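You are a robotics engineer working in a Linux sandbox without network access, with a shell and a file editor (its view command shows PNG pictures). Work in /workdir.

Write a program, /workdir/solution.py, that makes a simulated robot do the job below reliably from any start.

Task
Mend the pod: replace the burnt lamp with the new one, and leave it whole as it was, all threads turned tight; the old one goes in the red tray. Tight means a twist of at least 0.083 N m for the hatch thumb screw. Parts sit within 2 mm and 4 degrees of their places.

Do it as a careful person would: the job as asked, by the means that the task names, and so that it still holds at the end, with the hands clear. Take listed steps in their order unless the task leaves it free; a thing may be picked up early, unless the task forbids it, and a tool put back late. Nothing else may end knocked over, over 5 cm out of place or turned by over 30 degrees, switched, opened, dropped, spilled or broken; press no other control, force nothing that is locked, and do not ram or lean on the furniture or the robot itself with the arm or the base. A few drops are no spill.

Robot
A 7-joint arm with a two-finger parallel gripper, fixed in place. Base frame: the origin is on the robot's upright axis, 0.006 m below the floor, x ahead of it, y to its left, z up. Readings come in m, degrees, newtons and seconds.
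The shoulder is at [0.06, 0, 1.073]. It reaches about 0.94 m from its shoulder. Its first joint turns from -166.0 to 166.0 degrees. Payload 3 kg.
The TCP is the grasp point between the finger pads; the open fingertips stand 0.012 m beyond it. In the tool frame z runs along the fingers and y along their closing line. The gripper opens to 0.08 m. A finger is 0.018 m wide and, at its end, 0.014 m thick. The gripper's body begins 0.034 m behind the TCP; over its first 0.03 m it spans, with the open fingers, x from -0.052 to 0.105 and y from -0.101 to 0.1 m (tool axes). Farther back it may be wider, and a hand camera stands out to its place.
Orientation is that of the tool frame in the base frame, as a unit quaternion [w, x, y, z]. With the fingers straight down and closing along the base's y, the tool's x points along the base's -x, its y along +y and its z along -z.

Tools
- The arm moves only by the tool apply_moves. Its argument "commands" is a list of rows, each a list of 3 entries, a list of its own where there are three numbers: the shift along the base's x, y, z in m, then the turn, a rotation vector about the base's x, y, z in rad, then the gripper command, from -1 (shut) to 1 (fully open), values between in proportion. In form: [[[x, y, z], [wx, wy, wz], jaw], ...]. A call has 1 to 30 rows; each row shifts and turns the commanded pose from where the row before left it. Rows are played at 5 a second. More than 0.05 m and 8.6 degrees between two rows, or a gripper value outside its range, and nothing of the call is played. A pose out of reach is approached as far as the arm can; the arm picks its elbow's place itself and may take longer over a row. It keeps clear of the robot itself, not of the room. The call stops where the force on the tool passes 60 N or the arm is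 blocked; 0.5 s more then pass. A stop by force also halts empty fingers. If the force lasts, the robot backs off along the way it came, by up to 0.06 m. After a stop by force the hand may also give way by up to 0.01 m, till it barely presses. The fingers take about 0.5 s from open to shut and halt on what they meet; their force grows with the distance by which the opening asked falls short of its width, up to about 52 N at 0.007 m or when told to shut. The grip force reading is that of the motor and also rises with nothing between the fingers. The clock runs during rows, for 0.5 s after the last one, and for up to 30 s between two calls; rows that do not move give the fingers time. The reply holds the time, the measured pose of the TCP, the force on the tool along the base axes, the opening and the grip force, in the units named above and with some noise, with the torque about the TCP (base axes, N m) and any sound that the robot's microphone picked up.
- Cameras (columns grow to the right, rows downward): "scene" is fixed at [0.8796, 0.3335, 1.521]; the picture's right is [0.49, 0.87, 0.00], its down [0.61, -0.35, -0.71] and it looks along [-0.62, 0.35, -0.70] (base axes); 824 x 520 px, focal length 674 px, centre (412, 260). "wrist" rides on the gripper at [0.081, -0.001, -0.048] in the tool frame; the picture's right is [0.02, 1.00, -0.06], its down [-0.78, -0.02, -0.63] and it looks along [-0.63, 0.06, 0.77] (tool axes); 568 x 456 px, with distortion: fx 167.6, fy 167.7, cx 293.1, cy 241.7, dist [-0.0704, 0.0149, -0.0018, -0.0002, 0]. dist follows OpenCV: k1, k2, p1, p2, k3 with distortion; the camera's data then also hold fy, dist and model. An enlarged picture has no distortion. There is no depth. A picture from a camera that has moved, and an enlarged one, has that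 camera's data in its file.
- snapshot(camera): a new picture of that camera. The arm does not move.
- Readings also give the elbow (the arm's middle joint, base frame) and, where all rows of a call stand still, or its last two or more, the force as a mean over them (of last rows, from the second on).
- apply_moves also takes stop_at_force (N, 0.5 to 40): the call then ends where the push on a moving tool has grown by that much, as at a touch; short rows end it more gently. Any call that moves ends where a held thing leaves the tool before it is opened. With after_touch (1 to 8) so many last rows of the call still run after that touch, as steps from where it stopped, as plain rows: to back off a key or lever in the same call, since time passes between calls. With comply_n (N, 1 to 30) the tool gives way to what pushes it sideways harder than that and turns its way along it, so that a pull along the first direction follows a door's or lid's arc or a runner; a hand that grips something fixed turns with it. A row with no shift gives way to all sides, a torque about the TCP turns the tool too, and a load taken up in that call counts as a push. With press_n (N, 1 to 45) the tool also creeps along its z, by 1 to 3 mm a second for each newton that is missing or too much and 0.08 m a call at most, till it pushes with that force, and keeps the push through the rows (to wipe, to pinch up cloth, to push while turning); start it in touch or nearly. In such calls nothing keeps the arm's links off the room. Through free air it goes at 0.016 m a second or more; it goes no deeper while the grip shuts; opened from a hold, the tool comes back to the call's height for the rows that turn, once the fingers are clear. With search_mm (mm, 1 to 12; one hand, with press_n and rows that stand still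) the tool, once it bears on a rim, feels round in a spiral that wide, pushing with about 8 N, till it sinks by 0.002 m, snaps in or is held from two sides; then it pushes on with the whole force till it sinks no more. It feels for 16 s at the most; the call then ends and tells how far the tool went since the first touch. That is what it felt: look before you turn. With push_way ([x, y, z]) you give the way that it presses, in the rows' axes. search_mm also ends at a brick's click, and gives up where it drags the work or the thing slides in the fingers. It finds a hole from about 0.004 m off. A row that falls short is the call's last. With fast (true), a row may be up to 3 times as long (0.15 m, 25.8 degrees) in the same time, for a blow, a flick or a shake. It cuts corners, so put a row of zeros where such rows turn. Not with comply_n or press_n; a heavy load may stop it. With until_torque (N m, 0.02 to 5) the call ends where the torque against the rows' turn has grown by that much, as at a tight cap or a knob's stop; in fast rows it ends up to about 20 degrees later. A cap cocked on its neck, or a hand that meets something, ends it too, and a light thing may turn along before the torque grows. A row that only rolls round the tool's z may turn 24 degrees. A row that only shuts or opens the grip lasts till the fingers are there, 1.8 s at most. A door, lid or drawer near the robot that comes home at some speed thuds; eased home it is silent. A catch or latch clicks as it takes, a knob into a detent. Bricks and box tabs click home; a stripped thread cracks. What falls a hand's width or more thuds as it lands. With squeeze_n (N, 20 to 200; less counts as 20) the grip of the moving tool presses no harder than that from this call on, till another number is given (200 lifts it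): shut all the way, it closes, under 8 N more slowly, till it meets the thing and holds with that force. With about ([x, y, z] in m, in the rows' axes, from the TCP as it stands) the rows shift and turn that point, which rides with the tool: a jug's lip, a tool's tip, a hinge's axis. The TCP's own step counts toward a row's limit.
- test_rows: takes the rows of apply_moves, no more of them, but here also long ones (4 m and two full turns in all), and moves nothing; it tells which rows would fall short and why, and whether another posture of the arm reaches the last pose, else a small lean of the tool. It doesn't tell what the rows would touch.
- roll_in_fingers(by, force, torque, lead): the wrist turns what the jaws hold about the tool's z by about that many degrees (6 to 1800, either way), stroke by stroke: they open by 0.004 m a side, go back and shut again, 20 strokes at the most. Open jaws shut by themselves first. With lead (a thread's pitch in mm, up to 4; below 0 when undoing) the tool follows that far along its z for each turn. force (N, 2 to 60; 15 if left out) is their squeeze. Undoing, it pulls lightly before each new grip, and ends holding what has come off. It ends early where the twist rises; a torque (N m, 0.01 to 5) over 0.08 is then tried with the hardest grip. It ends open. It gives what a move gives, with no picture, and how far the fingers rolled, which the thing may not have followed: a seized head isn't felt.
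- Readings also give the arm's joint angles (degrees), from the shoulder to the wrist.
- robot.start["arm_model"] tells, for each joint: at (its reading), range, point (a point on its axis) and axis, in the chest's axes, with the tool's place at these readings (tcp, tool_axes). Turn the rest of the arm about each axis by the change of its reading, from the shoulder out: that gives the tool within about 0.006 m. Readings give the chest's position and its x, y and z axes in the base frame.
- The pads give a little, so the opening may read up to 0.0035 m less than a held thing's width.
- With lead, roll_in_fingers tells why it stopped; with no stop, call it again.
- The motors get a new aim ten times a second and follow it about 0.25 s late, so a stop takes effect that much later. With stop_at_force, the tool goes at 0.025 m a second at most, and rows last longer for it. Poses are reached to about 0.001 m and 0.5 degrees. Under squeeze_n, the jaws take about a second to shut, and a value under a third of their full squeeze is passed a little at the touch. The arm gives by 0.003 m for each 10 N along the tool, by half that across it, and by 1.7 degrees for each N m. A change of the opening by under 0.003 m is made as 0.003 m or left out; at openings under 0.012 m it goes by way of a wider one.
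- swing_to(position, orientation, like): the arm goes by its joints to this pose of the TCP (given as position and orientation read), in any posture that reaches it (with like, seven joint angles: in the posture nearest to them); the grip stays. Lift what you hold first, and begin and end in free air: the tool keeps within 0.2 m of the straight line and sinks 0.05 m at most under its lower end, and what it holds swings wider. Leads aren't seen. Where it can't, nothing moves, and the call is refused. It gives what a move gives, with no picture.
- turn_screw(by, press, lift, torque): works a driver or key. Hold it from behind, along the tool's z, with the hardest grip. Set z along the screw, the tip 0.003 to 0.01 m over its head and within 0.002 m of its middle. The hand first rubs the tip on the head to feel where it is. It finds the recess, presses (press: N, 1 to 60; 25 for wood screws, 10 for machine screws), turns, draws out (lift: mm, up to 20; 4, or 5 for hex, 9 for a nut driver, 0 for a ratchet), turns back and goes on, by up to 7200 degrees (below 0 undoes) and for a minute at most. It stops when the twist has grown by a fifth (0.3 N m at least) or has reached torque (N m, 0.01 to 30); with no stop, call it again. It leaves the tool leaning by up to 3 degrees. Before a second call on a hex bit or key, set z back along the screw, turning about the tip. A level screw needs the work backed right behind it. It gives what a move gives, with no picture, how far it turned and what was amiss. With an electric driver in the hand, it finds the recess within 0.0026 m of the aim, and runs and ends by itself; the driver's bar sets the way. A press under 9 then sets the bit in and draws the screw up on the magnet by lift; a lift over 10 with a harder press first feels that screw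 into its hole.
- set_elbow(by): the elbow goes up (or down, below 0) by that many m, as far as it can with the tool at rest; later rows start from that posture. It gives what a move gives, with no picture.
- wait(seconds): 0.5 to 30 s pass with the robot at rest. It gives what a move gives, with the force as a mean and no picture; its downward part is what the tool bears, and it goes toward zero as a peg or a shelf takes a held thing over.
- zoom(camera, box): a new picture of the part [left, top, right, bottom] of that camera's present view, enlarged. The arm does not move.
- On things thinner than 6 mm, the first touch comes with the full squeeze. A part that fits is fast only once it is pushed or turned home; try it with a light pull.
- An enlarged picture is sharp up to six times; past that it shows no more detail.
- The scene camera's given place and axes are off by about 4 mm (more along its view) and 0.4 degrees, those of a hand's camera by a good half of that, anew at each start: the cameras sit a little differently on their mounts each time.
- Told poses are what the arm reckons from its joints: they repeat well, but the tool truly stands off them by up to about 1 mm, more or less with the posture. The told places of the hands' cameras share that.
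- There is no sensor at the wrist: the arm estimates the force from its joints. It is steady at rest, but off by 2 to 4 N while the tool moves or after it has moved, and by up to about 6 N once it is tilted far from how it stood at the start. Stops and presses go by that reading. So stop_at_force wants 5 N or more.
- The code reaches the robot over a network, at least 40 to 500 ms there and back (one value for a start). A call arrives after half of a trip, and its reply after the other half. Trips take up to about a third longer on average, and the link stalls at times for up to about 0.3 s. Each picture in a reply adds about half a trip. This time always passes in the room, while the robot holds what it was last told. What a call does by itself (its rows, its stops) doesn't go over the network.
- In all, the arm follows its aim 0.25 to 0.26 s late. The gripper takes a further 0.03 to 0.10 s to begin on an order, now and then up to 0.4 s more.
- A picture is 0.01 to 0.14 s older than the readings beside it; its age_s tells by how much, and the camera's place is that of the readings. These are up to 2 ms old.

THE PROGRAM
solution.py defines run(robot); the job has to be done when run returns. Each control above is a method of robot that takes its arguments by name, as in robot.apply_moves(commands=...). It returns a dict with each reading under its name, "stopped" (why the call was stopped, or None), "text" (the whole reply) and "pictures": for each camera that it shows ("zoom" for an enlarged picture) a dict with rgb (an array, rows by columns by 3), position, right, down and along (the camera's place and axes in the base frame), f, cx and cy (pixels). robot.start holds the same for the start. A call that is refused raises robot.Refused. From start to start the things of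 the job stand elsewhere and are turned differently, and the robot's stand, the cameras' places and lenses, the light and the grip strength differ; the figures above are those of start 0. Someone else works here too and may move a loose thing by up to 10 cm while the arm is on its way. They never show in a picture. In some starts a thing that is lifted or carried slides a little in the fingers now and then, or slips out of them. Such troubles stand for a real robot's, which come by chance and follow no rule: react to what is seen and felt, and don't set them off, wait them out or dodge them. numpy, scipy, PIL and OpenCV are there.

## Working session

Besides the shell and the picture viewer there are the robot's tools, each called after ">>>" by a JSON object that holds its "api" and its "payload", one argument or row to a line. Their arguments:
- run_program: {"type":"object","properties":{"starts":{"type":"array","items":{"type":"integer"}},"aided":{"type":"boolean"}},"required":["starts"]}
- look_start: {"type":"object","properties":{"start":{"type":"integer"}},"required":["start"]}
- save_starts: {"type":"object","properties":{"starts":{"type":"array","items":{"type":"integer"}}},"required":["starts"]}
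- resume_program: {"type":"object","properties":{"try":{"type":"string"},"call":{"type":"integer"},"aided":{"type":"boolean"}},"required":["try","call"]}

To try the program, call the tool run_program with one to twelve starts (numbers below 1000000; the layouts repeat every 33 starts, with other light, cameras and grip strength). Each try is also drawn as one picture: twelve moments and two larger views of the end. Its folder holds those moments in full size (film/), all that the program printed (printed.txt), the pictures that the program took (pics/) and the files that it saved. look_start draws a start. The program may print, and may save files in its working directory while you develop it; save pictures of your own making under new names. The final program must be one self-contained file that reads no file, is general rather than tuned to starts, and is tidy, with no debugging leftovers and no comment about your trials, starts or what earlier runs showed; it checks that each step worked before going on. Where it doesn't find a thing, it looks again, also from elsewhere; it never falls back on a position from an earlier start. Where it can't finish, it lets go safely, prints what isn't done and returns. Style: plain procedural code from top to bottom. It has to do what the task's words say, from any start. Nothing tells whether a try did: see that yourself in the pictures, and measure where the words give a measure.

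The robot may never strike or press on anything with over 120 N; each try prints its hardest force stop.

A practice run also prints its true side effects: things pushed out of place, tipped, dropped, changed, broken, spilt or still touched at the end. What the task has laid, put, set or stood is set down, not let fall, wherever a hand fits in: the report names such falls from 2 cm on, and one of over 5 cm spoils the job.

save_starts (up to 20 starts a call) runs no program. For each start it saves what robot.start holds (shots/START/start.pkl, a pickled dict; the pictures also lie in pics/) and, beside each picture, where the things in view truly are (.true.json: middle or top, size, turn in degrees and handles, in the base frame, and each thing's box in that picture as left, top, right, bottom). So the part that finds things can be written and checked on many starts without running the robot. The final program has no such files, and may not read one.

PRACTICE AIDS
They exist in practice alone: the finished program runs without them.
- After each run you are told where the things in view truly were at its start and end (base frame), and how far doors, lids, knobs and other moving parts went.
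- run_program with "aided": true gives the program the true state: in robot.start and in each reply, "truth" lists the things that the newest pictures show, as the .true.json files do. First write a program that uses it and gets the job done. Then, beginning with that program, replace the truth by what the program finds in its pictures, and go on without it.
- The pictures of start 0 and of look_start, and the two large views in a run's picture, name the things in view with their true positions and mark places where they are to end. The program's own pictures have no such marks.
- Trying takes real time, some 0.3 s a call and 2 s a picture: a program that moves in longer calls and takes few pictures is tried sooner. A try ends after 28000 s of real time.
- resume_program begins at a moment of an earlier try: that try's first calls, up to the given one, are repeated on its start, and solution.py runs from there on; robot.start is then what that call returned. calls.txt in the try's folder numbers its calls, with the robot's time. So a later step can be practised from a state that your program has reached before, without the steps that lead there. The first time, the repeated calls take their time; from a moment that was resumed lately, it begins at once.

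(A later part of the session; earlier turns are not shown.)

```bash
cd /workdir && dev/lg 018_start0 "> undo_screw" "> fit_new_lamp" "TRUE" | cut -c1-260 | head -150
```

```text
 > undo_screw #19
 > see_pod #19
 #20 appl[16] t40 pod[0.6 -1.1 45.9|-0.1 -0.1 -0.1] F [-0.2 0.4 0.3] T [-0.1 0.07 0.11] w80.0 
 > follow_pod #20
 fit11 <genexpr> 0.80 [324.2 676.2 826.8|-4.1] d [-0.3 -0.3 -0.0|-0.0] 
 fit12 <genexpr> 0.80 [324.2 676.2 826.8|-4.1] d [-0.3 -0.3 -0.0|-0.0] 
 < follow_pod True
 < see_pod True
 fit13 see_screw 0.92 [360.6 673.5 838.9|-4.1] d [0.0 0.0 -0.1|0.0] 
 fit14 see_screw 0.92 [360.6 673.5 838.9|-4.1] d [0.0 0.0 -3.1|0.0] 
 fit15 see_screw 0.46 [360.6 673.5 844.0|-4.1] d [0.0 -0.0 -0.9|-0.0] 
 fit16 see_screw 0.46 [360.6 673.5 844.0|-4.1] d [0.0 -0.0 -3.9|-0.0] 
 fit17 see_screw 0.46 [360.6 673.5 844.1|-4.1] d [0.0 -0.0 -6.9|-0.0] 
 < see_screw -0.0001
 > reach_screw #21
 #22 appl[2] t42 pod[0.7 -0.6 46.1|-0.1 -0.2 -0.1] F [0.0 0.9 0.0] T [-0.14 0.08 0.0] w28.2 
 #23 appl[4] t44 pod[36.8 -1.5 31.7|-0.1 -0.2 -0.1] F [0.9 0.4 0.8] T [-0.08 0.05 0.02] w28.2 
 #24 appl[3] t45 pod[36.3 -0.3 31.7|-0.1 -0.2 -0.1] F [-0.1 -0.4 1.0] T [0.02 0.08 -0.12] w28.2 
 #25 appl[3] t46 pod[36.4 -0.3 31.7|-0.1 0.2 0.1] F [0.0 -1.2 -0.2] T [0.29 0.11 -0.12] w28.2 
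 #26 appl[3] t47 pod[37.4 -0.7 30.7|-0.1 0.2 0.1] F [0.0 -1.1 0.2] T [0.2 0.15 0.03] w28.2 
 #27 appl[3] t48 pod[36.5 -0.2 31.8|0.2] F [-1.2 -1.5 1.1] T [0.14 -0.02 -0.01] w28.2 
 #28 appl[9 6] t51 pod[35.9 -0.1 14.9|0.3] F [0.2 -0.6 -0.1] T [0.02 0.22 -0.02] w28.2 
 < reach_screw True
 #29 roll[-1800 30 -0.8] t126 pod[36.8 -0.7 16.4|99.7 0.3 -0.3] F [0.4 -1.5 -0.6] T [0.14 0.3 -0.15] w24.2 ['fingers rolled: -1000.0' 'strokes: 7']
 > see_pod #29
 #30 appl[19] t130 pod[0.2 -0.2 45.4|0.2 -0.0 -0.1] F [0.6 -1.2 0.2] T [0.3 0.16 0.09] w24.2 
 > follow_pod #30
 fit18 <genexpr> 0.73 [324.5 676.4 826.8|-4.6] d [0.3 0.3 -0.0|-0.5] 
 fit19 <genexpr> 0.73 [324.5 676.4 826.8|-4.6] d [0.3 0.3 -0.0|-0.5] 
 < follow_pod True
 < see_pod True
 fit20 see_screw 1.00 [360.9 673.5 840.8|-4.6] d [-0.0 -0.0 1.8|-0.0] 
 fit21 see_screw 1.00 [360.9 673.5 840.8|-4.6] d [-0.0 -0.0 -1.2|-0.0] 
 fit22 see_screw 1.00 [360.9 673.5 840.8|-4.6] d [-0.0 -0.0 -4.2|-0.0] 
 fit23 see_screw 1.00 [360.9 673.5 840.8|-4.6] d [-0.0 -0.0 -7.2|-0.0] 
 fit24 see_screw 1.00 [360.9 673.5 840.8|-4.6] d [-0.0 -0.0 -10.2|-0.0] 
 < see_screw 0.0018
 > reach_screw #31
 #32 appl[2] t132 pod[-0.1 -0.5 45.3|0.7 -0.0 -0.1] F [0.7 -1.2 0.2] T [0.3 0.17 0.09] w28.2 
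 #33 appl[4] t133 pod[36.5 -0.5 32.9|0.2 -0.0 -0.1] F [-0.5 -1.2 -0.5] T [0.03 -0.1 0.09] w28.2 
 #34 appl[3] t134 pod[36.5 -0.5 33.0|0.2 -0.0 -0.1] F [-0.5 -1.2 -0.6] T [0.03 -0.1 0.09] w28.2 
 #35 appl[3] t135 pod[36.5 -0.5 33.0|0.2 -0.0 -0.1] F [-0.6 -1.2 -0.5] T [0.03 -0.11 0.08] w28.2 
 #36 appl[3] t137 pod[36.8 0.1 33.2|-0.3 -0.0 -0.1] F [0.8 -0.5 -1.1] T [0.01 0.16 -0.09] w28.2 
 #37 appl[3] t138 pod[36.8 0.1 33.2|-0.3 -0.0 -0.1] F [0.8 -0.5 -1.1] T [0.01 0.16 -0.09] w28.2 
 #38 appl[9 6] t140 pod[37.0 0.6 17.1|0.2 -0.2 0.4] F [-0.8 0.1 0.1] T [-0.04 0.09 -0.09] w28.2 
 < reach_screw True
 #39 roll[-1800 30 -0.8] t202 pod[36.1 -0.8 18.6|100.1 0.1 0.4] F [-0.3 -0.8 1.5] T [-0.01 0.02 0.04] w23.2 ['fingers rolled: -820.0' 'strokes: 6']
 > see_pod #39
 #40 appl[19] t206 pod[-0.4 0.9 44.5|0.1 0.1 -0.1] F [0.0 0.3 -0.7] T [0.02 0.05 0.06] w23.2 
 > follow_pod #40
 fit25 <genexpr> 0.77 [324.2 675.9 826.8|-5.3] d [-0.2 -0.5 -0.0|-0.7] 
 fit26 <genexpr> 0.77 [324.2 675.9 826.8|-5.3] d [-0.2 -0.5 -0.0|-0.7] 
 < follow_pod True
 < see_pod True
 fit27 see_screw 0.92 [360.7 672.6 842.6|-5.3] d [-0.0 0.0 3.6|-0.0] 
 fit28 see_screw 0.92 [360.7 672.6 842.6|-5.3] d [-0.0 0.0 0.7|-0.0] 
 fit29 see_screw 0.92 [360.7 672.6 842.6|-5.3] d [-0.0 0.0 -2.3|-0.0] 
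 fit30 see_screw 0.92 [360.7 672.6 842.6|-5.3] d [-0.0 0.0 -5.4|-0.0] 
 fit31 see_screw 0.92 [360.7 672.6 842.6|-5.3] d [-0.0 0.0 -8.3|-0.0] 
 < see_screw 0.0036
 > reach_screw #41
 #42 appl[2] t208 pod[-0.3 1.5 44.7|0.9 0.1 -0.1] F [0.1 0.3 -0.7] T [0.01 0.05 0.06] w28.2 
 #43 appl[4] t209 pod[36.2 0.3 34.6|0.2 0.1 -0.1] F [-0.7 -0.2 0.0] T [-0.07 0.08 -0.11] w28.2 
 #44 appl[3] t210 pod[36.1 0.3 34.8|0.3 0.1 -0.1] F [-0.5 -0.2 -0.1] T [-0.06 0.09 -0.11] w28.2 
 #45 appl[3] t212 pod[36.8 -0.0 34.7|-0.1 0.1 -0.1] F [-1.6 1.3 -0.7] T [-0.31 -0.06 -0.04] w28.2 
 #46 appl[9 6] t214 pod[36.9 0.3 18.4|-0.1 0.1 -0.1] F [0.3 -0.5 1.8] T [-0.03 0.08 0.01] w28.2 
 < reach_screw True
 #47 roll[-1800 30 -0.8] t246 pod[36.8 -0.4 24.6|100.2 0.2 0.0] F [0.2 0.0 -0.8] T [-0.11 0.04 0.02] w14.0 ['fingers rolled: -460.0' 'strokes: 4' 'stopped: it has come off its thread and is still held
 fit32 see_screw 0.27 [360.7 672.6 838.7|-5.3] d [0.0 -0.0 -0.3|-0.0] 
 fit33 see_screw 0.27 [360.7 672.6 838.7|-5.3] d [0.0 -0.0 -3.3|-0.0] 
 fit34 see_screw 0.84 [360.7 672.6 848.8|-5.3] d [-0.0 -0.0 3.8|-0.0] 
 fit35 see_screw 0.84 [360.7 672.6 848.8|-5.3] d [-0.0 -0.0 0.8|-0.0] 
 fit36 see_screw 0.84 [360.7 672.6 848.8|-5.3] d [-0.0 -0.0 -2.2|-0.0] 
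 < see_screw 0.0098
 #49 appl[7 5] t249 pod[36.8 -0.7 20.7|100.2 0.2 0.0] F [0.4 -1.0 -0.4] T [0.2 0.14 -0.13] w13.7 
 #50 appl[2] t250 pod[36.7 -0.8 20.6|100.2 0.2 0.0] F [0.4 -1.1 -0.3] T [0.21 0.14 -0.14] w27.7 
 < undo_screw True
 > take_hatch_off #50
 > free_spot #50
 #51 appl[30] t256 pod[5.7 20.5 190.8|-86.2 0.0 0.2] F [-0.1 -1.4 1.2] T [0.15 0.05 0.01] w27.7 
 #52 appl[3] t258 pod[6.0 20.3 190.8|-85.9 0.0 0.2] F [-0.2 -0.8 1.3] T [0.08 0.02 -0.06] w27.7 
 < free_spot [321.5 591.8 754.4|-5.3]
 > see_pod #53
 #54 appl[16] t262 pod[0.3 0.3 46.1|0.2] F [-0.7 -0.9 -1.1] T [0.09 0.06 0.13] w27.7 
 > follow_pod #54
 fit37 <genexpr> 0.77 [324.6 675.4 826.8|-5.3] d [0.4 -0.5 -0.0|-0.1] 
 fit38 <genexpr> 0.77 [324.6 675.4 826.8|-5.3] d [0.4 -0.5 -0.0|-0.1] 
 < follow_pod True
 < see_pod True
 > grip_hatch #55
 #56 appl[2] t263 pod[-0.1 0.8 46.1|0.3 -0.0 -0.1] F [-0.8 -0.9 -1.1] T [0.09 0.05 0.13] w27.7 
 #57 appl[3] t264 pod[-6.7 0.2 30.8|0.3 -0.0 -0.1] F [-0.7 -0.1 0.2] T [0.04 0.0 -0.04] w27.7 
 #58 appl[3] t266 pod[-7.6 0.8 31.1|0.3 -0.0 -0.1] F [-0.5 -0.6 0.0] T [0.07 -0.02 0.04] w27.7 
 #59 appl[3] t267 pod[-7.6 0.8 31.1|-0.2 -0.0 -0.1] F [-0.6 -0.5 0.3] T [0.03 -0.07 -0.02] w27.7 
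 #60 appl[3] t268 pod[-7.9 -0.1 29.7|-0.2 -0.0 -0.1] F [0.8 0.1 -1.5] T [-0.09 0.11 0.03] w27.7 
 #61 appl[3] t269 pod[-8.0 -0.2 29.7|-0.2 -0.0 -0.1] F [0.8 0.0 -1.6] T [-0.08 0.11 0.02] w27.7 
 #62 appl[8 6] t271 pod[-8.7 -0.1 14.0|0.2 -0.1 0.2] F [-0.7 -1.8 -1.7] T [0.15 0.01 0.11] w27.7 
 #63 appl[2 20] t273 pod[-8.8 -0.1 14.0|0.2 -0.1 0.2] F [-0.7 -1.7 -1.6] T [0.15 0.01 0.11] w11.8 
 #64 appl[2 200] t274 pod[-8.8 -0.1 14.0|0.2 -0.1 0.2] F [-0.7 -1.7 -1.7] T [0.15 0.01 0.1] w11.3 
 < grip_hatch [8.7 -0.0 14.0|0.2 -0.1 -0.2]
 #65 appl[10] t277 pod[-8.2 0.0 25.7|0.2 0.0 0.2] F [-0.1 -1.3 -0.3] T [0.14 0.15 -0.1] w11.3 
 #66 appl[7] t279 pod[-8.3 -0.3 45.7|0.2 0.0 0.2] F [-1.5 -1.2 -0.4] T [0.17 -0.03 -0.11] w11.3 
 > in_hand #66
 fit39 in_hand 0.70 [325.3 675.2 858.8|-5.3 1.0 -0.0] d [0.2 -0.0 0.3|0.1 0.9 -0.0] 
 < in_hand [9.0 -0.0 13.7|0.1 -1.0 -0.2]
 #68 appl[10] t282 pod[-4.6 -84.0 -4.7|0.2 -0.2 0.4] F [-0.1 -0.8 -0.5] T [-0.02 0.29 0.0] w11.3 
 > in_hand #68
 fit40 in_hand 0.80 [321.1 591.8 807.9|-5.2 0.0 0.1] d [-0.0 0.2 -0.2|0.2 0.1 0.0] 
 < in_hand [8.7 -0.3 14.2|0.0 -0.2 -0.2]
 > set_down #69
 #70 appl[4] t283 pod[-4.5 -83.7 -26.3|0.2 -0.2 0.4] F [0.4 0.6 -0.5] T [-0.12 0.1 0.1] w11.3 
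 #71 appl[21 5] t286 pod[-4.2 -83.7 -33.6|0.2 -0.1 0.3] F [-0.2 -0.9 0.4] T [0.14 0.07 -0.04] w11.3 ['stopped in row 12: the force on the tool changed by as much as was ask']
 #72 appl[2] t287 pod[-4.2 -83.7 -33.6|0.2 -0.1 0.3] F [-0.2 -1.1 0.3] T [0.14 0.08 -0.04] w11.3 
 #73 appl[2] t288 pod[-4.2 -83.7 -33.7|0.2 -0.1 0.3] F [0.0 -1.0 0.0] T [0.14 0.04 -0.04] w23.3 
 #74 appl[4] t290 pod[-4.6 -83.4 -8.0|0.2 -0.1 0.3] F [-0.7 -0.6 -1.4] T [0.05 -0.01 -0.08] w23.3 
 < set_down True
 < take_hatch_off True
 > scrap_burnt_lamp #74
 > pry_lamp_out #74
 > see_pod #74
 #75 appl[10] t292 pod[-30.4 -0.4 44.6|0.2 0.0 0.2] F [0.3 -0.9 1.0] T [-0.05 0.13 -0.07] w23.3 
 > follow_pod #75
 fit41 <genexpr> 0.72 [324.2 675.5 826.8|-5.7] d [-0.4 0.0 -0.0|-0.4] 
 fit42 <genexpr> 0.72 [324.2 675.5 826.8|-5.7] d [-0.4 0.0 -0.0|-0.4] 
 < follow_pod True
 < see_pod True
 fit43 pry_lamp_out 0.86 [309.9 676.9 803.9|-5.6] d [0.6 0.0 -0.0|0.1] 
 #78 appl[2] t294 pod[-30.0 -0.7 44.6|0.6 0.0 0.2] F [0.2 -0.9 1.1] T [-0.04 0.12 -0.07] w26.3 
 #79 appl[4] t295 pod[-14.8 -0.2 9.8|-0.0 0.0 0.2] F [-0.3 -1.8 0.2] T [0.19 0.06 0.08] w26.3 
 #80 appl[3] t296 pod[-14.9 -0.2 9.9|-0.0 0.0 0.2] F [-0.3 -1.7 0.2] T [0.19 0.06 0.09] w26.3 
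 #81 appl[3] t297 pod[-14.9 -0.2 9.9|-0.0 0.0 0.2] F [-0.4 -1.8 0.3] T [0.18 0.04 0.08] w26.3 
 #82 appl[3] t299 pod[-14.2 0.3 10.0|-0.0 0.0 0.2] F [-0.8 -2.4 -0.8] T [0.24 0.03 0.03] w26.3 
 #83 appl[3] t300 pod[-14.2 0.4 10.0|-0.0 0.2 -0.4] F [-0.7 -1.7 -0.3] T [0.19 0.02 0.06] w26.3 
 #84 appl[10 6] t302 pod[-14.6 0.7 -3.3|-0.0 0.2 -0.4] F [0.4 -1.1 0.5] T [0.16 0.26 0.05] w26.3 
 #85 appl[2 20] t304 pod[-13.8 0.3 -3.2|-0.0 0.0 0.1] F [1.0 -3.0 0.7] T [0.14 0.03 -0.06] w14.4 
 #86 appl[2 200] t305 pod[-13.8 0.3 -3.2|-0.0 0.0 0.1] F [0.2 -2.5 0.6] T [0.14 0.04 -0.07] w13.9 
 #87 appl[2] t306 pod[-14.8 0.6 -3.0|-0.0 -1.4 -0.0] F [0.3 1.1 -0.4] T [0.03 0.27 -0.03] w13.9 
 #88 appl[2] t307 pod[-15.9 0.0 -2.3|0.4 -3.4 0.0] F [1.5 -0.4 0.8] T [0.05 0.53 -0.06] w13.9 
 #89 appl[2] t308 pod[-16.3 0.1 -1.7|0.3 -5.7 0.0] F [-0.5 -1.2 0.4] T [0.25 0.35 0.01] w13.9 
 #90 appl[2] t309 pod[-16.9 0.0 -1.2|0.3 -7.3 0.1] F [0.6 -0.9 1.6] T [0.1 0.35 0.02] w13.9 
 #91 appl[2] t310 pod[-17.6 0.1 -0.1|0.2 -9.9 -0.1] F [0.1 -0.9 3.6] T [0.18 0.13 -0.11] w13.9 
 #92 appl[2] t311 pod[-18.3 -0.0 0.3|0.2 -12.0 0.1] F [0.7 1.9 3.1] T [0.14 0.22 -0.09] w13.9 
 #93 appl[2] t312 pod[-19.3 0.1 0.6|0.1 -13.9 -0.1] F [0.4 0.1 1.6] T [0.0 0.27 -0.27] w13.9 
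 #94 appl[2] t313 pod[-20.0 -0.2 1.8|-0.1 -16.2 -0.1] F [0.4 -1.0 4.1] T [0.09 0.3 -0.11] w13.9 
 #95 appl[2] t314 pod[-20.9 -0.2 2.1|0.3 -18.2 -0.2] F [0.6 -3.0 4.2] T [0.33 0.1 0.04] w13.9 ['heard: pop']
 #96 appl[6] t316 pod[-20.9 -0.9 8.5|0.3 -18.1 -0.2] F [-0.8 -1.4 0.0] T [0.14 0.0 -0.13] w13.9 
 #97 appl[5] t317 pod[-14.4 -0.8 26.2|0.3 -0.5 0.1] F [-0.1 -1.6 0.1] T [0.14 -0.01 -0.05] w13.9 
 < pry_lamp_out [-0.6 0.4 19.7|-0.1 0.0 -0.1]
 < find_tray ([92.4 693.4 754.4|12.7] [0.0465 0.0368])
 #98 appl[14] t321 pod[-232.7 -6.0 20.6|-33.9 -0.1 0.0] F [0.6 0.2 -0.7] T [-0.08 0.14 -0.07] w13.9 
```

```bash
cd /workdir && cat runs/021_start0/printed.txt; cat runs/020_start0/printed.txt | head -50; cat runs/019_start0/printed.txt | head -30; for s in 0 1 14; do grep -E "roll|TRUE hatch thumb" runs/018_start$s/log.txt | sed 's/  */ /g' | cut -c1-330; done
```

```text
back hand 84.2 T 0.02 Fz 0.1 screw 173.0 pod -6.0 rel 179.0  
0.03 hand 64.8 T 0.04 Fz -0.2 screw 154.0 pod -6.0 rel 160.0  stopped in row 7: th
0.05 hand 78.2 T -0.04 Fz 0.6 screw 167.0 pod -6.0 rel 173.0  stopped in row 2: th
0.08 hand 74.9 T -0.13 Fz 0.3 screw 164.0 pod -6.0 rel 170.0  stopped in row 3: th
0.1 hand -10.1 T 0.01 Fz 0.4 screw 79.0 pod -6.0 rel 85.0  stopped in row 24: t
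0.12 hand 73.7 T 0.06 Fz -0.1 screw 163.0 pod -6.0 rel 169.0  stopped in row 3: th
0.15 hand -5.2 T -0.14 Fz -0.1 screw 84.0 pod -6.0 rel 90.0  stopped in row 22: t
0.2 hand -9.9 T -0.03 Fz -0.5 screw 79.0 pod -6.0 rel 85.0  stopped in row 23: t
press hand 0.6 T -0.06 Fz 20.7 screw 90.0 pod -6.0 rel 96.0  
0 hand -7.2 T -0.06 Fz 20.0 screw 82.0 pod -6.0 rel 88.0  
1 hand -15.2 T 0.07 Fz 21.5 screw 75.0 pod -6.0 rel 81.0  
2 hand -23.3 T 0.02 Fz 19.0 screw 71.0 pod -6.0 rel 77.0  
3 hand -31.1 T 0.11 Fz 19.2 screw 70.0 pod -6.0 rel 76.0  
4 hand -39.2 T 0.01 Fz 18.3 screw 64.0 pod -6.0 rel 70.0  
5 hand -47.2 T 0.17 Fz 21.4 screw 59.0 pod -6.0 rel 65.0  
6 hand -54.9 T 0.05 Fz 19.3 screw 55.0 pod -6.0 rel 61.0  
7 hand -62.7 T 0.55 Fz 16.6 screw 48.0 pod -12.0 rel 60.0  
8 hand -70.0 T 0.75 Fz 19.8 screw 41.0 pod -20.0 rel 61.0  
9 hand -78.1 T 0.77 Fz 20.9 screw 33.0 pod -27.0 rel 60.0  
10 hand -86.9 T 0.27 Fz 20.3 screw 25.0 pod -35.0 rel 60.0  
11 hand -95.1 T 0.24 Fz 20.2 screw 24.0 pod -36.0 rel 60.0  
12 hand -97.3 T -0.01 Fz 0.5 screw 24.0 pod -36.0 rel 60.0  stopped in row 2: th
13 hand -104.5 T 0.36 Fz 14.0 screw 21.0 pod -39.0 rel 60.0  
open hand -105.2 T -0.07 Fz 0.7 screw 21.0 pod -39.0 rel 60.0  
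calls 69 sim 715 cpu 1
start hand -5.8 T 0.03 Fz 0.1 w 0.0282 screw 83.0 pod -6.0 
shut hand -5.7 T -0.07 Fz 1.8 w 0.0137 screw 83.0 pod -6.0 
0 hand -8.7 T -0.03 Fz 1.5 w 0.0137 screw 80.0 pod -6.0 
1 hand -11.5 T 0.09 Fz 1.1 w 0.0137 screw 77.0 pod -6.0 
2 hand -14.4 T -0.08 Fz 0.9 w 0.0137 screw 74.0 pod -6.0 
3 hand -17.4 T -0.03 Fz 1.0 w 0.0137 screw 72.0 pod -6.0 
4 hand -20.5 T 0.06 Fz -0.5 w 0.0137 screw 69.0 pod -6.0 
5 hand -23.7 T 0.04 Fz 0.9 w 0.0137 screw 66.0 pod -7.0 
6 hand -26.5 T 0.05 Fz 0.6 w 0.0137 screw 63.0 pod -9.0 
7 hand -29.5 T 0.18 Fz 0.3 w 0.0137 screw 60.0 pod -10.0 
8 hand -32.6 T -0.03 Fz 0.1 w 0.0137 screw 58.0 pod -13.0 
9 hand -35.5 T -0.03 Fz 0.2 w 0.0137 screw 55.0 pod -14.0 
10 hand -38.4 T -0.02 Fz 0.7 w 0.0137 screw 53.0 pod -16.0 
11 hand -41.4 T 0.01 Fz 1.3 w 0.0137 screw 51.0 pod -18.0 
12 hand -44.4 T 0.03 Fz 1.2 w 0.0137 screw 49.0 pod -19.0 
13 hand -47.6 T -0.08 Fz -1.0 w 0.0136 screw 48.0 pod -20.0 
open hand -47.6 T -0.1 Fz -1.0 w 0.0276 screw 48.0 pod -20.0 
calls 61 sim 669 cpu 0
start hand -94.3 Tz 0.02 screw 83.0 pod -6.0 heard: snap None
0.085 hand -95.4 Tz -0.11 screw 88.0 pod -6.0 heard: snap the twist at the wrist rose to the torque asked fo
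0.1 hand -110.0 Tz -0.08 screw 84.0 pod -6.0 heard: snap the twist at the wrist rose to the torque asked fo
0.12 hand -115.3 Tz -0.12 screw 79.0 pod -6.0 heard: snap the twist at the wrist rose to the torque asked fo
0.15 hand 149.7 Tz 0.01 screw 73.0 pod -7.0 heard: snap None
0.2 hand 179.8 Tz -0.05 screw 69.0 pod -8.0 heard: snap None
0.3 hand 149.7 Tz 0.0 screw 66.0 pod -9.0 heard: snap None
0.5 hand 179.7 Tz 0.02 screw 63.0 pod -10.0 heard: snap None
calls 16 sim 724 cpu 0
 TRUE hatch thumb screw [0.359, 0.674, 0.827] 3.0 0 [0.816, 0.839]
 #29 roll[-1800, 30, -0.8] t126 pod[36.8 -0.7 16.4|99.7 0.3 -0.3] F [0.4, -1.5, -0.6] T [0.14, 0.3, -0.15] w24.2 ['fingers rolled: -1000.0', 'strokes: 7']
 TRUE hatch thumb screw [0.359, 0.674, 0.829] -78.0 0 [0.818, 0.841]
 #39 roll[-1800, 30, -0.8] t202 pod[36.1 -0.8 18.6|100.1 0.1 0.4] F [-0.3, -0.8, 1.5] T [-0.01, 0.02, 0.04] w23.2 ['fingers rolled: -820.0', 'strokes: 6']
 TRUE hatch thumb screw [0.359, 0.673, 0.831] 20.0 0 [0.82, 0.843]
 #47 roll[-1800, 30, -0.8] t246 pod[36.8 -0.4 24.6|100.2 0.2 0.0] F [0.2, 0.0, -0.8] T [-0.11, 0.04, 0.02] w14.0 ['fingers rolled: -460.0', 'strokes: 4', 'stopped: it has come off its thread and is still held']
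 TRUE hatch thumb screw [0.359, 0.673, 0.838] 121.0 0 [0.826, 0.849]
 TRUE hatch thumb screw [0.359, 0.673, 0.834] 121.0 0 [0.822, 0.845]
 TRUE hatch thumb screw [0.359, 0.673, 0.832] 121.0 0 [0.82, 0.843]
 TRUE hatch thumb screw [0.36, 0.673, 0.838] 121.0 0 [0.827, 0.85]
 TRUE hatch thumb screw [0.359, 0.672, 0.858] 121.0 0 [0.847, 0.87]
 TRUE hatch thumb screw [0.36, 0.672, 0.858] 121.0 0 [0.847, 0.869]
 TRUE hatch thumb screw [0.355, 0.589, 0.808] 121.0 0 [0.797, 0.819]
 TRUE hatch thumb screw [0.355, 0.589, 0.808] 121.0 0 [0.797, 0.82]
 TRUE hatch thumb screw [0.355, 0.589, 0.786] 121.0 0 [0.775, 0.798]
 TRUE hatch thumb screw [0.356, 0.589, 0.779] 121.0 0 [0.768, 0.79]
 TRUE hatch thumb screw [0.356, 0.589, 0.779] 121.0 0 [0.767, 0.79]
 TRUE hatch thumb screw [0.355, 0.59, 0.779] 121.0 0 [0.767, 0.79]
 TRUE hatch thumb screw [0.355, 0.589, 0.779] 121.0 0 [0.767, 0.79]
 TRUE hatch thumb screw [0.355, 0.59, 0.779] 121.0 0 [0.767, 0.79]
 TRUE hatch thumb screw [0.354, 0.589, 0.779] 121.0 0 [0.767, 0.79]
 TRUE hatch thumb screw [0.354, 0.59, 0.779] 121.0 0 [0.767, 0.79]
 TRUE hatch thumb screw [0.354, 0.591, 0.779] 121.0 0 [0.767, 0.79]
 TRUE hatch thumb screw [0.354, 0.592, 0.779] 121.0 0 [0.767, 0.79]
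 TRUE hatch thumb screw [0.353, 0.59, 0.779] 121.0 0 [0.767, 0.79]
 TRUE hatch thumb screw [0.353, 0.59, 0.779] 121.0 0 [0.768, 0.79]
 TRUE hatch thumb screw [0.353, 0.589, 0.779] 121.0 0 [0.768, 0.79]
 TRUE hatch thumb screw [0.353, 0.589, 0.799] 121.0 0 [0.788, 0.811]
 TRUE hatch thumb screw [0.353, 0.59, 0.799] 121.0 0 [0.788, 0.811]
 TRUE hatch thumb screw [0.357, 0.672, 0.861] 121.0 0 [0.85, 0.873]
 TRUE hatch thumb screw [0.354, 0.674, 0.851] 121.0 3 [0.839, 0.863]
 TRUE hatch thumb screw [0.354, 0.674, 0.85] 121.0 3 [0.838, 0.862]
 TRUE hatch thumb screw [0.354, 0.673, 0.85] 121.0 3 [0.838, 0.862]
 TRUE hatch thumb screw [0.354, 0.674, 0.851] 121.0 3 [0.839, 0.863]
 TRUE hatch thumb screw [0.354, 0.674, 0.841] 121.0 3 [0.829, 0.853]
 TRUE hatch thumb screw [0.356, 0.673, 0.841] 121.0 3 [0.829, 0.853]
 TRUE hatch thumb screw [0.357, 0.673, 0.842] 121.0 1 [0.83, 0.853]
 TRUE hatch thumb screw [0.356, 0.673, 0.832] 122.0 0 [0.82, 0.843]
 #175 roll[1800, 20, 0.8, 0.12] t493 pod[36.8 0.3 20.3|139.5 -0.4 -0.1] F [0.0, -0.1, 0.0] T [0.0, 0.01, -0.04] w24.2 ['fingers rolled: 1120.0', 'strokes: 7']
 TRUE hatch thumb screw [0.357, 0.674, 0.83] 80.0 0 [0.818, 0.841]
 #186 roll[1800, 20, 0.8, 0.12] t571 pod[37.4 -0.9 18.3|140.0 0.8 -0.1] F [0.2, -1.4, -0.5] T [0.15, 0.09, 0.01] w24.1 ['fingers rolled: 1120.0', 'strokes: 7']
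 TRUE hatch thumb screw [0.358, 0.673, 0.827] 40.0 0 [0.816, 0.839]
 #197 roll[1800, 20, 0.8, 0.12] t616 pod[36.6 -0.7 15.3|-88.8 -0.1 0.1] F [0.0, -0.5, 0.4] T [-0.01, 0.1, 0.01] w24.2 ['fingers rolled: 301.0', 'strokes: 4', 'stopped: the twist at the wrist rose to the torque asked for']
 TRUE hatch thumb screw [0.358, 0.674, 0.826] 83.0 0 [0.815, 0.838]
 TRUE hatch thumb screw [0.262, 0.678, 0.824] -12.0 0 [0.812, 0.836]
 #29 roll[-1800, 30, -0.8] t120 pod[38.1 -0.5 17.1|119.7 -0.6 -0.0] F [1.3, 1.3, -0.6] T [-0.18, 0.19, 0.08] w24.5 ['fingers rolled: -840.0', 'strokes: 6']
 TRUE hatch thumb screw [0.262, 0.678, 0.826] 107.0 0 [0.814, 0.838]
 #39 roll[-1800, 30, -0.8] t199 pod[38.3 0.0 19.5|120.2 -0.3 0.8] F [0.5, 1.1, -1.8] T [-0.25, 0.18, 0.08] w24.8 ['fingers rolled: -840.0', 'strokes: 6']
 TRUE hatch thumb screw [0.262, 0.678, 0.828] -132.0 0 [0.816, 0.84]
 #49 roll[-1800, 30, -0.8] t276 pod[38.5 0.6 26.2|120.1 0.2 -0.3] F [1.1, 2.4, -2.9] T [-0.22, 0.19, 0.02] w14.8 ['fingers rolled: -840.0', 'strokes: 6', 'stopped: it has come off its thread and is still held']
 TRUE hatch thumb screw [0.263, 0.677, 0.836] -13.0 0 [0.824, 0.848]
 TRUE hatch thumb screw [0.263, 0.678, 0.836] -13.0 0 [0.824, 0.847]
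 TRUE hatch thumb screw [0.263, 0.677, 0.83] -13.0 0 [0.818, 0.842]
 TRUE hatch thumb screw [0.263, 0.677, 0.836] -13.0 0 [0.824, 0.848]
 TRUE hatch thumb screw [0.263, 0.677, 0.856] -13.0 0 [0.844, 0.868]
 TRUE hatch thumb screw [0.23, 0.599, 0.804] -13.0 0 [0.792, 0.816]
 TRUE hatch thumb screw [0.229, 0.599, 0.782] -13.0 0 [0.77, 0.794]
 TRUE hatch thumb screw [0.23, 0.6, 0.775] -13.0 0 [0.763, 0.787]
 TRUE hatch thumb screw [0.229, 0.599, 0.775] -13.0 0 [0.763, 0.787]
 TRUE hatch thumb screw [0.229, 0.598, 0.775] -13.0 0 [0.763, 0.787]
 TRUE hatch thumb screw [0.23, 0.598, 0.794] -13.0 0 [0.782, 0.806]
 TRUE hatch thumb screw [0.262, 0.676, 0.858] -13.0 0 [0.846, 0.87]
 TRUE hatch thumb screw [0.262, 0.676, 0.859] -13.0 0 [0.847, 0.871]
 TRUE hatch thumb screw [0.26, 0.677, 0.849] -13.0 3 [0.836, 0.861]
 TRUE hatch thumb screw [0.261, 0.677, 0.849] -13.0 3 [0.836, 0.861]
 TRUE hatch thumb screw [0.261, 0.677, 0.839] -13.0 3 [0.826, 0.851]
 TRUE hatch thumb screw [0.263, 0.677, 0.838] -13.0 3 [0.826, 0.851]
 TRUE hatch thumb screw [0.263, 0.677, 0.839] -13.0 1 [0.827, 0.851]
 TRUE hatch thumb screw [0.263, 0.677, 0.83] -16.0 0 [0.818, 0.842]
 #230 roll[1800, 20, 0.8, 0.12] t704 pod[38.4 0.4 17.8|149.3 -0.3 0.1] F [0.1, 1.0, -4.7] T [-0.22, 0.08, 0.13] w24.8 ['fingers rolled: 1110.0', 'strokes: 7']
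 TRUE hatch thumb screw [0.263, 0.678, 0.827] -47.0 0 [0.815, 0.839]
 #241 roll[1800, 20, 0.8, 0.12] t784 pod[38.5 -0.6 14.8|149.6 -0.1 -0.8] F [0.0, 2.8, -0.1] T [-0.26, 0.14, 0.01] w24.8 ['fingers rolled: 1110.0', 'strokes: 7']
 TRUE hatch thumb screw [0.263, 0.677, 0.825] -77.0 0 [0.813, 0.837]
 #248 roll[1800, 20, 0.8, 0.12] t823 pod[37.9 -0.0 15.0|-34.8 -0.4 0.4] F [1.0, 2.3, -2.0] T [-0.31, 0.26, 0.13] w24.8 ['fingers rolled: 265.0', 'strokes: 4', 'stopped: the twist at the wrist rose to the torque asked for']
 TRUE hatch thumb screw [0.263, 0.677, 0.824] 14.0 0 [0.812, 0.836]
 TRUE hatch thumb screw [0.362, 0.746, 0.829] -10.0 0 [0.817, 0.841]
 #29 roll[-1800, 30, -0.8] t125 pod[39.1 -0.4 16.9|90.7 -0.2 0.3] F [1.6, 1.3, -2.1] T [-0.23, 0.02, -0.12] w24.2 ['fingers rolled: -990.0', 'strokes: 7']
 TRUE hatch thumb screw [0.363, 0.745, 0.831] -99.0 0 [0.819, 0.843]
 #39 roll[-1800, 30, -0.8] t212 pod[38.4 -1.6 19.0|90.7 0.2 0.3] F [0.6, -1.2, -2.0] T [-0.01, 0.04, -0.13] w24.2 ['fingers rolled: -990.0', 'strokes: 7']
 TRUE hatch thumb screw [0.364, 0.745, 0.833] 172.0 0 [0.822, 0.845]
 #49 roll[-1800, 30, -0.8] t245 pod[37.3 0.2 24.6|89.8 -0.2 0.0] F [0.5, 0.0, -3.1] T [-0.11, 0.07, -0.05] w14.2 ['fingers rolled: -270.0', 'strokes: 3', 'stopped: it has come off its thread and is still held']
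 TRUE hatch thumb screw [0.364, 0.745, 0.838] 82.0 0 [0.827, 0.85]
 TRUE hatch thumb screw [0.364, 0.745, 0.836] 82.0 0 [0.824, 0.848]
 TRUE hatch thumb screw [0.364, 0.745, 0.834] 82.0 0 [0.822, 0.845]
 TRUE hatch thumb screw [0.364, 0.745, 0.841] 82.0 0 [0.829, 0.853]
 TRUE hatch thumb screw [0.364, 0.745, 0.861] 82.0 0 [0.849, 0.873]
 TRUE hatch thumb screw [0.331, 0.666, 0.809] 82.0 0 [0.798, 0.821]
 TRUE hatch thumb screw [0.331, 0.666, 0.787] 82.0 0 [0.776, 0.799]
 TRUE hatch thumb screw [0.331, 0.666, 0.78] 82.0 0 [0.769, 0.792]
 TRUE hatch thumb screw [0.331, 0.667, 0.78] 82.0 0 [0.769, 0.792]
 TRUE hatch thumb screw [0.33, 0.667, 0.78] 82.0 0 [0.769, 0.792]
 TRUE hatch thumb screw [0.331, 0.667, 0.78] 82.0 0 [0.769, 0.792]
 TRUE hatch thumb screw [0.33, 0.667, 0.78] 82.0 0 [0.769, 0.792]
 TRUE hatch thumb screw [0.33, 0.667, 0.8] 82.0 0 [0.788, 0.812]
 TRUE hatch thumb screw [0.363, 0.746, 0.864] 82.0 0 [0.852, 0.876]
 TRUE hatch thumb screw [0.361, 0.747, 0.854] 81.0 2 [0.842, 0.866]
 TRUE hatch thumb screw [0.361, 0.747, 0.853] 81.0 2 [0.841, 0.865]
 TRUE hatch thumb screw [0.361, 0.746, 0.853] 81.0 2 [0.841, 0.865]
 TRUE hatch thumb screw [0.361, 0.746, 0.844] 81.0 2 [0.832, 0.856]
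 TRUE hatch thumb screw [0.363, 0.746, 0.844] 81.0 2 [0.832, 0.856]
 TRUE hatch thumb screw [0.363, 0.746, 0.846] 81.0 1 [0.834, 0.857]
 TRUE hatch thumb screw [0.363, 0.746, 0.834] 81.0 0 [0.822, 0.845]
 #174 roll[1800, 20, 0.8, 0.12] t495 pod[36.2 0.9 16.7|158.9 0.4 0.1] F [0.4, -0.6, -3.1] T [0.01, 0.05, -0.12] w24.7 ['fingers rolled: 1100.0', 'strokes: 7']
 TRUE hatch thumb screw [0.363, 0.747, 0.831] 65.0 0 [0.82, 0.843]
 #185 roll[1800, 20, 0.8, 0.12] t580 pod[39.0 -1.3 14.2|-97.6 1.0 0.6] F [-1.6, -0.4, 0.1] T [-0.09, -0.23, -0.05] w24.6 ['fingers rolled: 1052.0', 'strokes: 8', 'stopped: the twist at the wrist rose to the torque asked for']
 TRUE hatch thumb screw [0.364, 0.744, 0.829] 93.0 0 [0.817, 0.841]
```

```bash
cd /workdir && for s in 0 1 14; do dev/lg 018_start$s "< pick_new_lamp" "< fit_new_lamp" "TRUE (pod|hatch)|follow_pod|genexpr" | cut -c1-170; done; dev/lg 018_start0 "< pry_lamp_out" "< scrap" | cut -c1-170
```

```text
 < pick_new_lamp [-8.0 -0.0 20.0|-0.0 2.8 -0.0]
 > see_pod #123
 #124 appl[16] t365 pod[-34.7 0.0 60.3|0.1 0.1 -0.1] F [0.6 -0.7 0.0] T [-0.07 0.15 0.08] w13.9 
 TRUE new lamp [0.279 0.68 0.873] -6.0 2 [0.866 0.88]
 < see_pod True
 #126 appl[7] t367 pod[-6.3 0.2 13.2|-0.0 2.9 -0.1] F [-0.1 -0.2 -0.7] T [0.05 0.15 -0.18] w13.9 
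 TRUE new lamp [0.306 0.678 0.827] -6.0 1 [0.82 0.833]
 > in_hand #126
 TRUE new lamp [0.305 0.678 0.827] -6.0 1 [0.82 0.833]
 fit51 in_hand 0.71 [307.7 677.0 820.5|-5.7 0.1 -0.1] d [0.2 0.0 0.1|0.0] 
 < in_hand [-7.8 -0.0 19.9|-0.1 2.7 0.0]
 #128 appl[3] t368 pod[-6.4 0.2 6.2|-0.0 2.9 -0.1] F [-1.1 -0.7 -0.1] T [0.1 -0.06 0.01] w13.9 
 TRUE new lamp [0.306 0.678 0.82] -6.0 1 [0.813 0.826]
 #129 appl[3] t370 pod[-6.4 0.2 6.2|-0.0 2.9 -0.1] F [-1.1 -0.8 -0.1] T [0.11 -0.05 0.01] w13.9 
 TRUE new lamp [0.306 0.677 0.82] -6.0 1 [0.813 0.826]
 #130 appl[3] t371 pod[-6.4 -0.0 5.2|-0.0 2.9 -0.1] F [-1.4 -1.3 -0.1] T [0.24 0.04 -0.03] w13.9 
 TRUE new lamp [0.306 0.677 0.819] -6.0 1 [0.812 0.825]
 #131 appl[3] t372 pod[-6.4 -0.0 5.2|-0.0 2.9 -0.1] F [-1.4 -1.2 -0.1] T [0.23 0.03 -0.03] w13.9 
 #132 appl[3] t373 pod[-6.3 0.4 5.9|-0.0 2.7 0.4] F [0.2 -1.3 -0.1] T [0.22 0.31 -0.08] w13.9 
 TRUE new lamp [0.306 0.678 0.819] -6.0 1 [0.813 0.826]
 #133 appl[10 6] t376 pod[-6.0 0.3 3.0|-0.0 2.5 0.3] F [0.8 -1.6 1.2] T [0.09 0.16 -0.11] w13.9 ['TOUCH9']
 TRUE new lamp [0.306 0.678 0.816] -6.0 1 [0.81 0.823]
 TRUE burnt lamp [0.082 0.696 0.764] -39.0 0 [0.758 0.77]
 TRUE engine pod [0.316 0.677 0.79] -6.0 0 [0.754 0.827]
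 TRUE red tray [0.083 0.697 0.762] -167.0 0 [0.754 0.769]
 #134 appl[6 10] t377 pod[-6.0 0.8 1.5|-0.0 2.6 0.6] F [0.6 -2.3 9.7] T [0.16 0.31 0.01] w13.9 
 TRUE new lamp [0.306 0.678 0.815] -6.0 1 [0.808 0.821]
 TRUE engine pod board [0.304 0.666 0.757] -3.0 0 [0.745 0.768]
 TRUE red tray [0.083 0.698 0.762] -167.0 0 [0.754 0.769]
 #135 appl[6 20] t379 pod[-6.1 1.4 -0.4|0.0 2.7 0.7] F [-0.7 -4.8 19.8] T [-0.08 0.43 0.03] w13.9 
 TRUE new lamp [0.306 0.679 0.813] -6.0 1 [0.807 0.82]
 TRUE burnt lamp [0.082 0.697 0.764] -39.0 0 [0.758 0.77]
 TRUE engine pod [0.316 0.678 0.79] -6.0 0 [0.754 0.827]
 TRUE engine pod board [0.304 0.667 0.757] -3.0 0 [0.745 0.768]
 #136 appl[6 30] t381 pod[-6.2 2.2 -3.3|-0.1 2.2 0.7] F [-0.3 -4.2 29.5] T [-0.21 0.08 0.1] w13.9 ['heard: snap']
 TRUE new lamp [0.306 0.68 0.81] -6.0 0 [0.804 0.816]
 TRUE burnt lamp [0.083 0.698 0.764] -40.0 0 [0.758 0.77]
 TRUE engine pod [0.316 0.679 0.79] -6.0 0 [0.754 0.827]
 TRUE red tray [0.084 0.699 0.762] -167.0 0 [0.754 0.769]
 #137 appl[6 1] t383 pod[-7.3 0.2 -3.3|-0.1 2.3 0.3] F [1.0 0.2 -1.0] T [0.05 0.11 0.09] w13.9 
 TRUE new lamp [0.305 0.678 0.81] -6.0 0 [0.804 0.816]
 TRUE burnt lamp [0.081 0.696 0.764] -39.0 0 [0.758 0.77]
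 TRUE engine pod [0.315 0.677 0.79] -6.0 0 [0.754 0.827]
 TRUE engine pod board [0.303 0.665 0.757] -3.0 0 [0.745 0.768]
 TRUE red tray [0.082 0.697 0.762] -167.0 0 [0.754 0.769]
 #138 appl[2] t384 pod[-7.1 0.2 -2.3|-0.1 2.5 -0.2] F [-1.2 0.0 -0.2] T [-0.12 -0.11 -0.03] w25.9 
 #139 appl[5] t386 pod[-7.0 0.2 27.5|-0.1 2.5 -0.2] F [0.3 -0.3 -1.6] T [0.14 0.06 -0.04] w25.9 
 < fit_new_lamp True
 < pick_new_lamp [0.1 0.3 18.6|-0.0 0.4 -0.0]
 > see_pod #180
 #181 appl[19] t568 pod[-35.0 -0.8 60.7|-0.2 -0.0 -0.1] F [1.2 1.6 -0.1] T [-0.29 0.19 0.14] w15.1 
 TRUE new lamp [0.192 0.692 0.873] 167.0 0 [0.867 0.88]
 < see_pod True
 #183 appl[7] t571 pod[-14.8 -1.1 11.3|-0.2 0.6 -0.1] F [-0.4 0.9 -0.6] T [-0.25 0.08 0.09] w15.1 
 TRUE new lamp [0.211 0.687 0.824] 167.0 1 [0.817 0.83]
 > in_hand #183
 fit67 in_hand 0.78 [210.8 687.1 817.5|-12.6 -0.1 -0.1] d [0.7 0.2 0.5|-0.0 -0.3 -0.0] 
 < in_hand [0.9 0.1 18.0|0.0 0.7 -0.0]
 #185 appl[3] t573 pod[-15.9 -0.9 3.6|-0.2 0.6 -0.1] F [-0.5 2.2 -0.5] T [-0.28 0.17 0.27] w15.1 
 TRUE new lamp [0.21 0.688 0.816] 167.0 1 [0.809 0.823]
 #186 appl[3] t574 pod[-15.7 0.2 3.6|-0.2 1.0 -0.1] F [-0.1 0.1 -0.7] T [-0.06 0.19 0.1] w15.1 
 TRUE new lamp [0.21 0.689 0.816] 167.0 1 [0.809 0.823]
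 #187 appl[3] t575 pod[-15.6 0.2 3.7|-0.2 1.0 -0.1] F [-0.1 0.1 -0.7] T [-0.04 0.18 0.09] w15.1 
 #188 appl[3] t577 pod[-16.6 0.1 3.3|0.4 0.5 -0.0] F [-0.1] T [-0.15 0.12 0.26] w15.1 
 TRUE new lamp [0.21 0.689 0.816] 168.0 1 [0.809 0.822]
 #189 appl[3] t578 pod[-16.6 0.1 3.3|0.4 0.5 -0.0] F [-0.2] T [-0.17 0.11 0.28] w15.1 
 #190 appl[10 6] t581 pod[-15.7 0.4 -0.6|-0.3 0.9 0.1] F [-0.8 2.8 0.1] T [-0.35 -0.03 0.24] w15.1 ['TOUCH8']
 TRUE new lamp [0.21 0.689 0.812] 167.0 1 [0.805 0.819]
 #191 appl[6 10] t583 pod[-15.8 0.6 -2.5|-0.3 0.7 0.3] F [0.5 -0.6 10.4] T [-0.29 -0.02 0.18] w15.1 
 TRUE new lamp [0.21 0.689 0.81] 167.0 1 [0.804 0.817]
 #192 appl[6 20] t585 pod[-16.0 0.4 -5.3|-0.4 0.3 0.3] F [1.2 -7.9 21.3] T [-0.15 -0.05 0.24] w15.1 ['heard: snap']
 TRUE new lamp [0.21 0.689 0.807] 167.0 0 [0.801 0.814]
 #193 appl[6 1] t587 pod[-15.9 0.3 -5.3|-0.3 0.5 0.3] F [2.8 1.7 0.9] T [0.05 -0.02 0.26] w15.1 
 #194 appl[2] t588 pod[-16.7 -0.5 -6.3|-0.3 0.5 0.3] F [0.3 -0.1 -1.3] T [-0.02 0.15 0.18] w26.3 
 #195 appl[5] t590 pod[-16.6 -0.0 24.0|-0.3 0.5 0.3] F [0.9 1.8 -1.9] T [-0.24 0.14 0.1] w26.3 
 < fit_new_lamp True
 < pick_new_lamp [-0.0 0.1 19.7|0.0 0.6 -0.0]
 > see_pod #124
 #125 appl[18] t369 pod[-35.5 0.3 59.8|0.1 -0.0 -0.2] F [-1.0 -2.1 -0.8] T [0.06 -0.13 -0.08] w14.4 
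 TRUE new lamp [0.292 0.762 0.875] -13.0 0 [0.869 0.882]
 < see_pod True
 #127 appl[7] t371 pod[-15.9 0.1 12.0|0.0 0.6 -0.2] F [-0.8 -1.3 -2.2] T [0.0 -0.05 -0.06] w14.4 
 TRUE new lamp [0.311 0.758 0.827] -13.0 1 [0.821 0.834]
 > in_hand #127
 TRUE new lamp [0.31 0.758 0.827] -13.0 1 [0.821 0.834]
 fit51 in_hand 0.79 [310.9 757.6 821.2|-12.8 -0.1 -0.2] d [-0.0 -0.1 -0.1|0.0] 
 < in_hand [-0.0 0.1 19.8|0.0 0.6 -0.0]
 #129 appl[3] t373 pod[-15.3 0.5 5.3|0.0 0.6 -0.2] F [0.6 -0.1 -3.3] T [-0.09 0.06 -0.12] w14.4 
 TRUE new lamp [0.311 0.758 0.821] -13.0 1 [0.814 0.827]
 #130 appl[3] t374 pod[-15.3 0.5 5.3|0.0 0.6 -0.2] F [0.6 -0.1 -3.2] T [-0.1 0.05 -0.13] w14.4 
 #131 appl[3] t375 pod[-15.3 0.5 5.3|0.0 0.6 -0.2] F [0.6 -0.1 -3.0] T [-0.08 0.04 -0.11] w14.4 
 #132 appl[3] t377 pod[-15.7 -0.5 5.5|0.0 0.4 0.3] F [0.6 -0.5 -4.3] T [-0.03 -0.01 -0.17] w14.4 
 TRUE new lamp [0.311 0.757 0.821] -13.0 0 [0.814 0.827]
 #133 appl[3] t378 pod[-15.5 0.4 5.0|0.0 0.4 0.3] F [1.2 0.0 -3.6] T [-0.06 0.12 -0.06] w14.4 
 TRUE new lamp [0.311 0.758 0.82] -13.0 0 [0.814 0.827]
 #134 appl[9 6] t379 pod[-14.7 0.3 3.8|0.0 0.8 0.1] F [1.0 -0.4 -2.8] T [-0.14 0.05 -0.11] w14.4 ['TOUCH4']
 TRUE new lamp [0.312 0.758 0.819] -13.0 1 [0.813 0.826]
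 TRUE engine pod [0.322 0.756 0.792] -13.0 0 [0.755 0.829]
 TRUE engine pod board [0.303 0.759 0.758] 3.0 0 [0.746 0.77]
 #135 appl[6 10] t381 pod[-14.8 0.3 -3.2|0.0 0.5 0.3] F [0.4 -5.1 9.4] T [-0.11 -0.18 -0.07] w14.4 ['heard: snap']
 TRUE new lamp [0.312 0.758 0.812] -13.0 0 [0.806 0.818]
 TRUE burnt lamp [0.042 0.791 0.765] -10.0 0 [0.759 0.771]
 #136 appl[6 1] t383 pod[-14.8 0.3 -3.2|0.0 0.5 0.2] F [0.5 -0.2 1.3] T [-0.04 -0.18 -0.05] w14.4 
 #137 appl[2] t384 pod[-15.2 0.1 -5.9|0.0 0.5 0.3] F [0.7 -0.1 -2.7] T [-0.22 0.03 0.12] w26.4 
 #138 appl[5] t386 pod[-15.4 0.3 24.3|0.0 0.5 0.3] F [-0.2 -0.7 -0.8] T [-0.01 -0.11 0.01] w26.4 
 < fit_new_lamp True
 < pry_lamp_out [-0.6 0.4 19.7|-0.1 0.0 -0.1]
 < find_tray ([92.4 693.4 754.4|12.7] [0.0465 0.0368])
 #98 appl[14] t321 pod[-232.7 -6.0 20.6|-33.9 -0.1 0.0] F [0.6 0.2 -0.7] T [-0.08 0.14 -0.07] w13.9 
 TRUE burnt lamp [0.089 0.693 0.834] -40.0 0 [0.828 0.84]
 < find_tray ([86.0 695.6 754.4|13.7] [0.0455 0.0376])
 > set_down #99
 #100 appl[8] t323 pod[-239.0 -5.0 -41.6|-33.8 -0.1 0.0] F [-0.9 -1.7 -0.8] T [0.09 0.17 -0.02] w13.9 
 TRUE burnt lamp [0.083 0.695 0.772] -39.0 0 [0.765 0.778]
 #101 appl[21 5] t326 pod[-239.1 -3.6 -49.3|-33.9 -0.1 0.0] F [0.1 -1.8 -0.1] T [0.08 0.18 -0.03] w13.9 ['stopped in row 12: the force on the tool changed by as much as w
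 TRUE burnt lamp [0.083 0.696 0.764] -39.0 0 [0.758 0.77]
 TRUE red tray [0.084 0.697 0.762] -167.0 0 [0.754 0.769]
 #102 appl[2] t327 pod[-239.7 -4.6 -49.2|-33.9 -0.1 0.0] F [0.3 -1.8 0.0] T [0.13 0.14 -0.12] w13.9 
 TRUE burnt lamp [0.083 0.695 0.764] -39.0 0 [0.758 0.77]
 #103 appl[2] t328 pod[-239.7 -4.6 -49.2|-33.8 -0.1 0.0] F [0.3 -1.7 -0.1] T [0.12 0.15 -0.12] w25.9 
 #104 appl[4] t330 pod[-238.9 -5.1 -24.2|-33.9 -0.1 0.0] F [-0.2 0.7 -0.2] T [-0.19 0.19 -0.14] w25.9 
 < set_down True
 < scrap_burnt_lamp True
```

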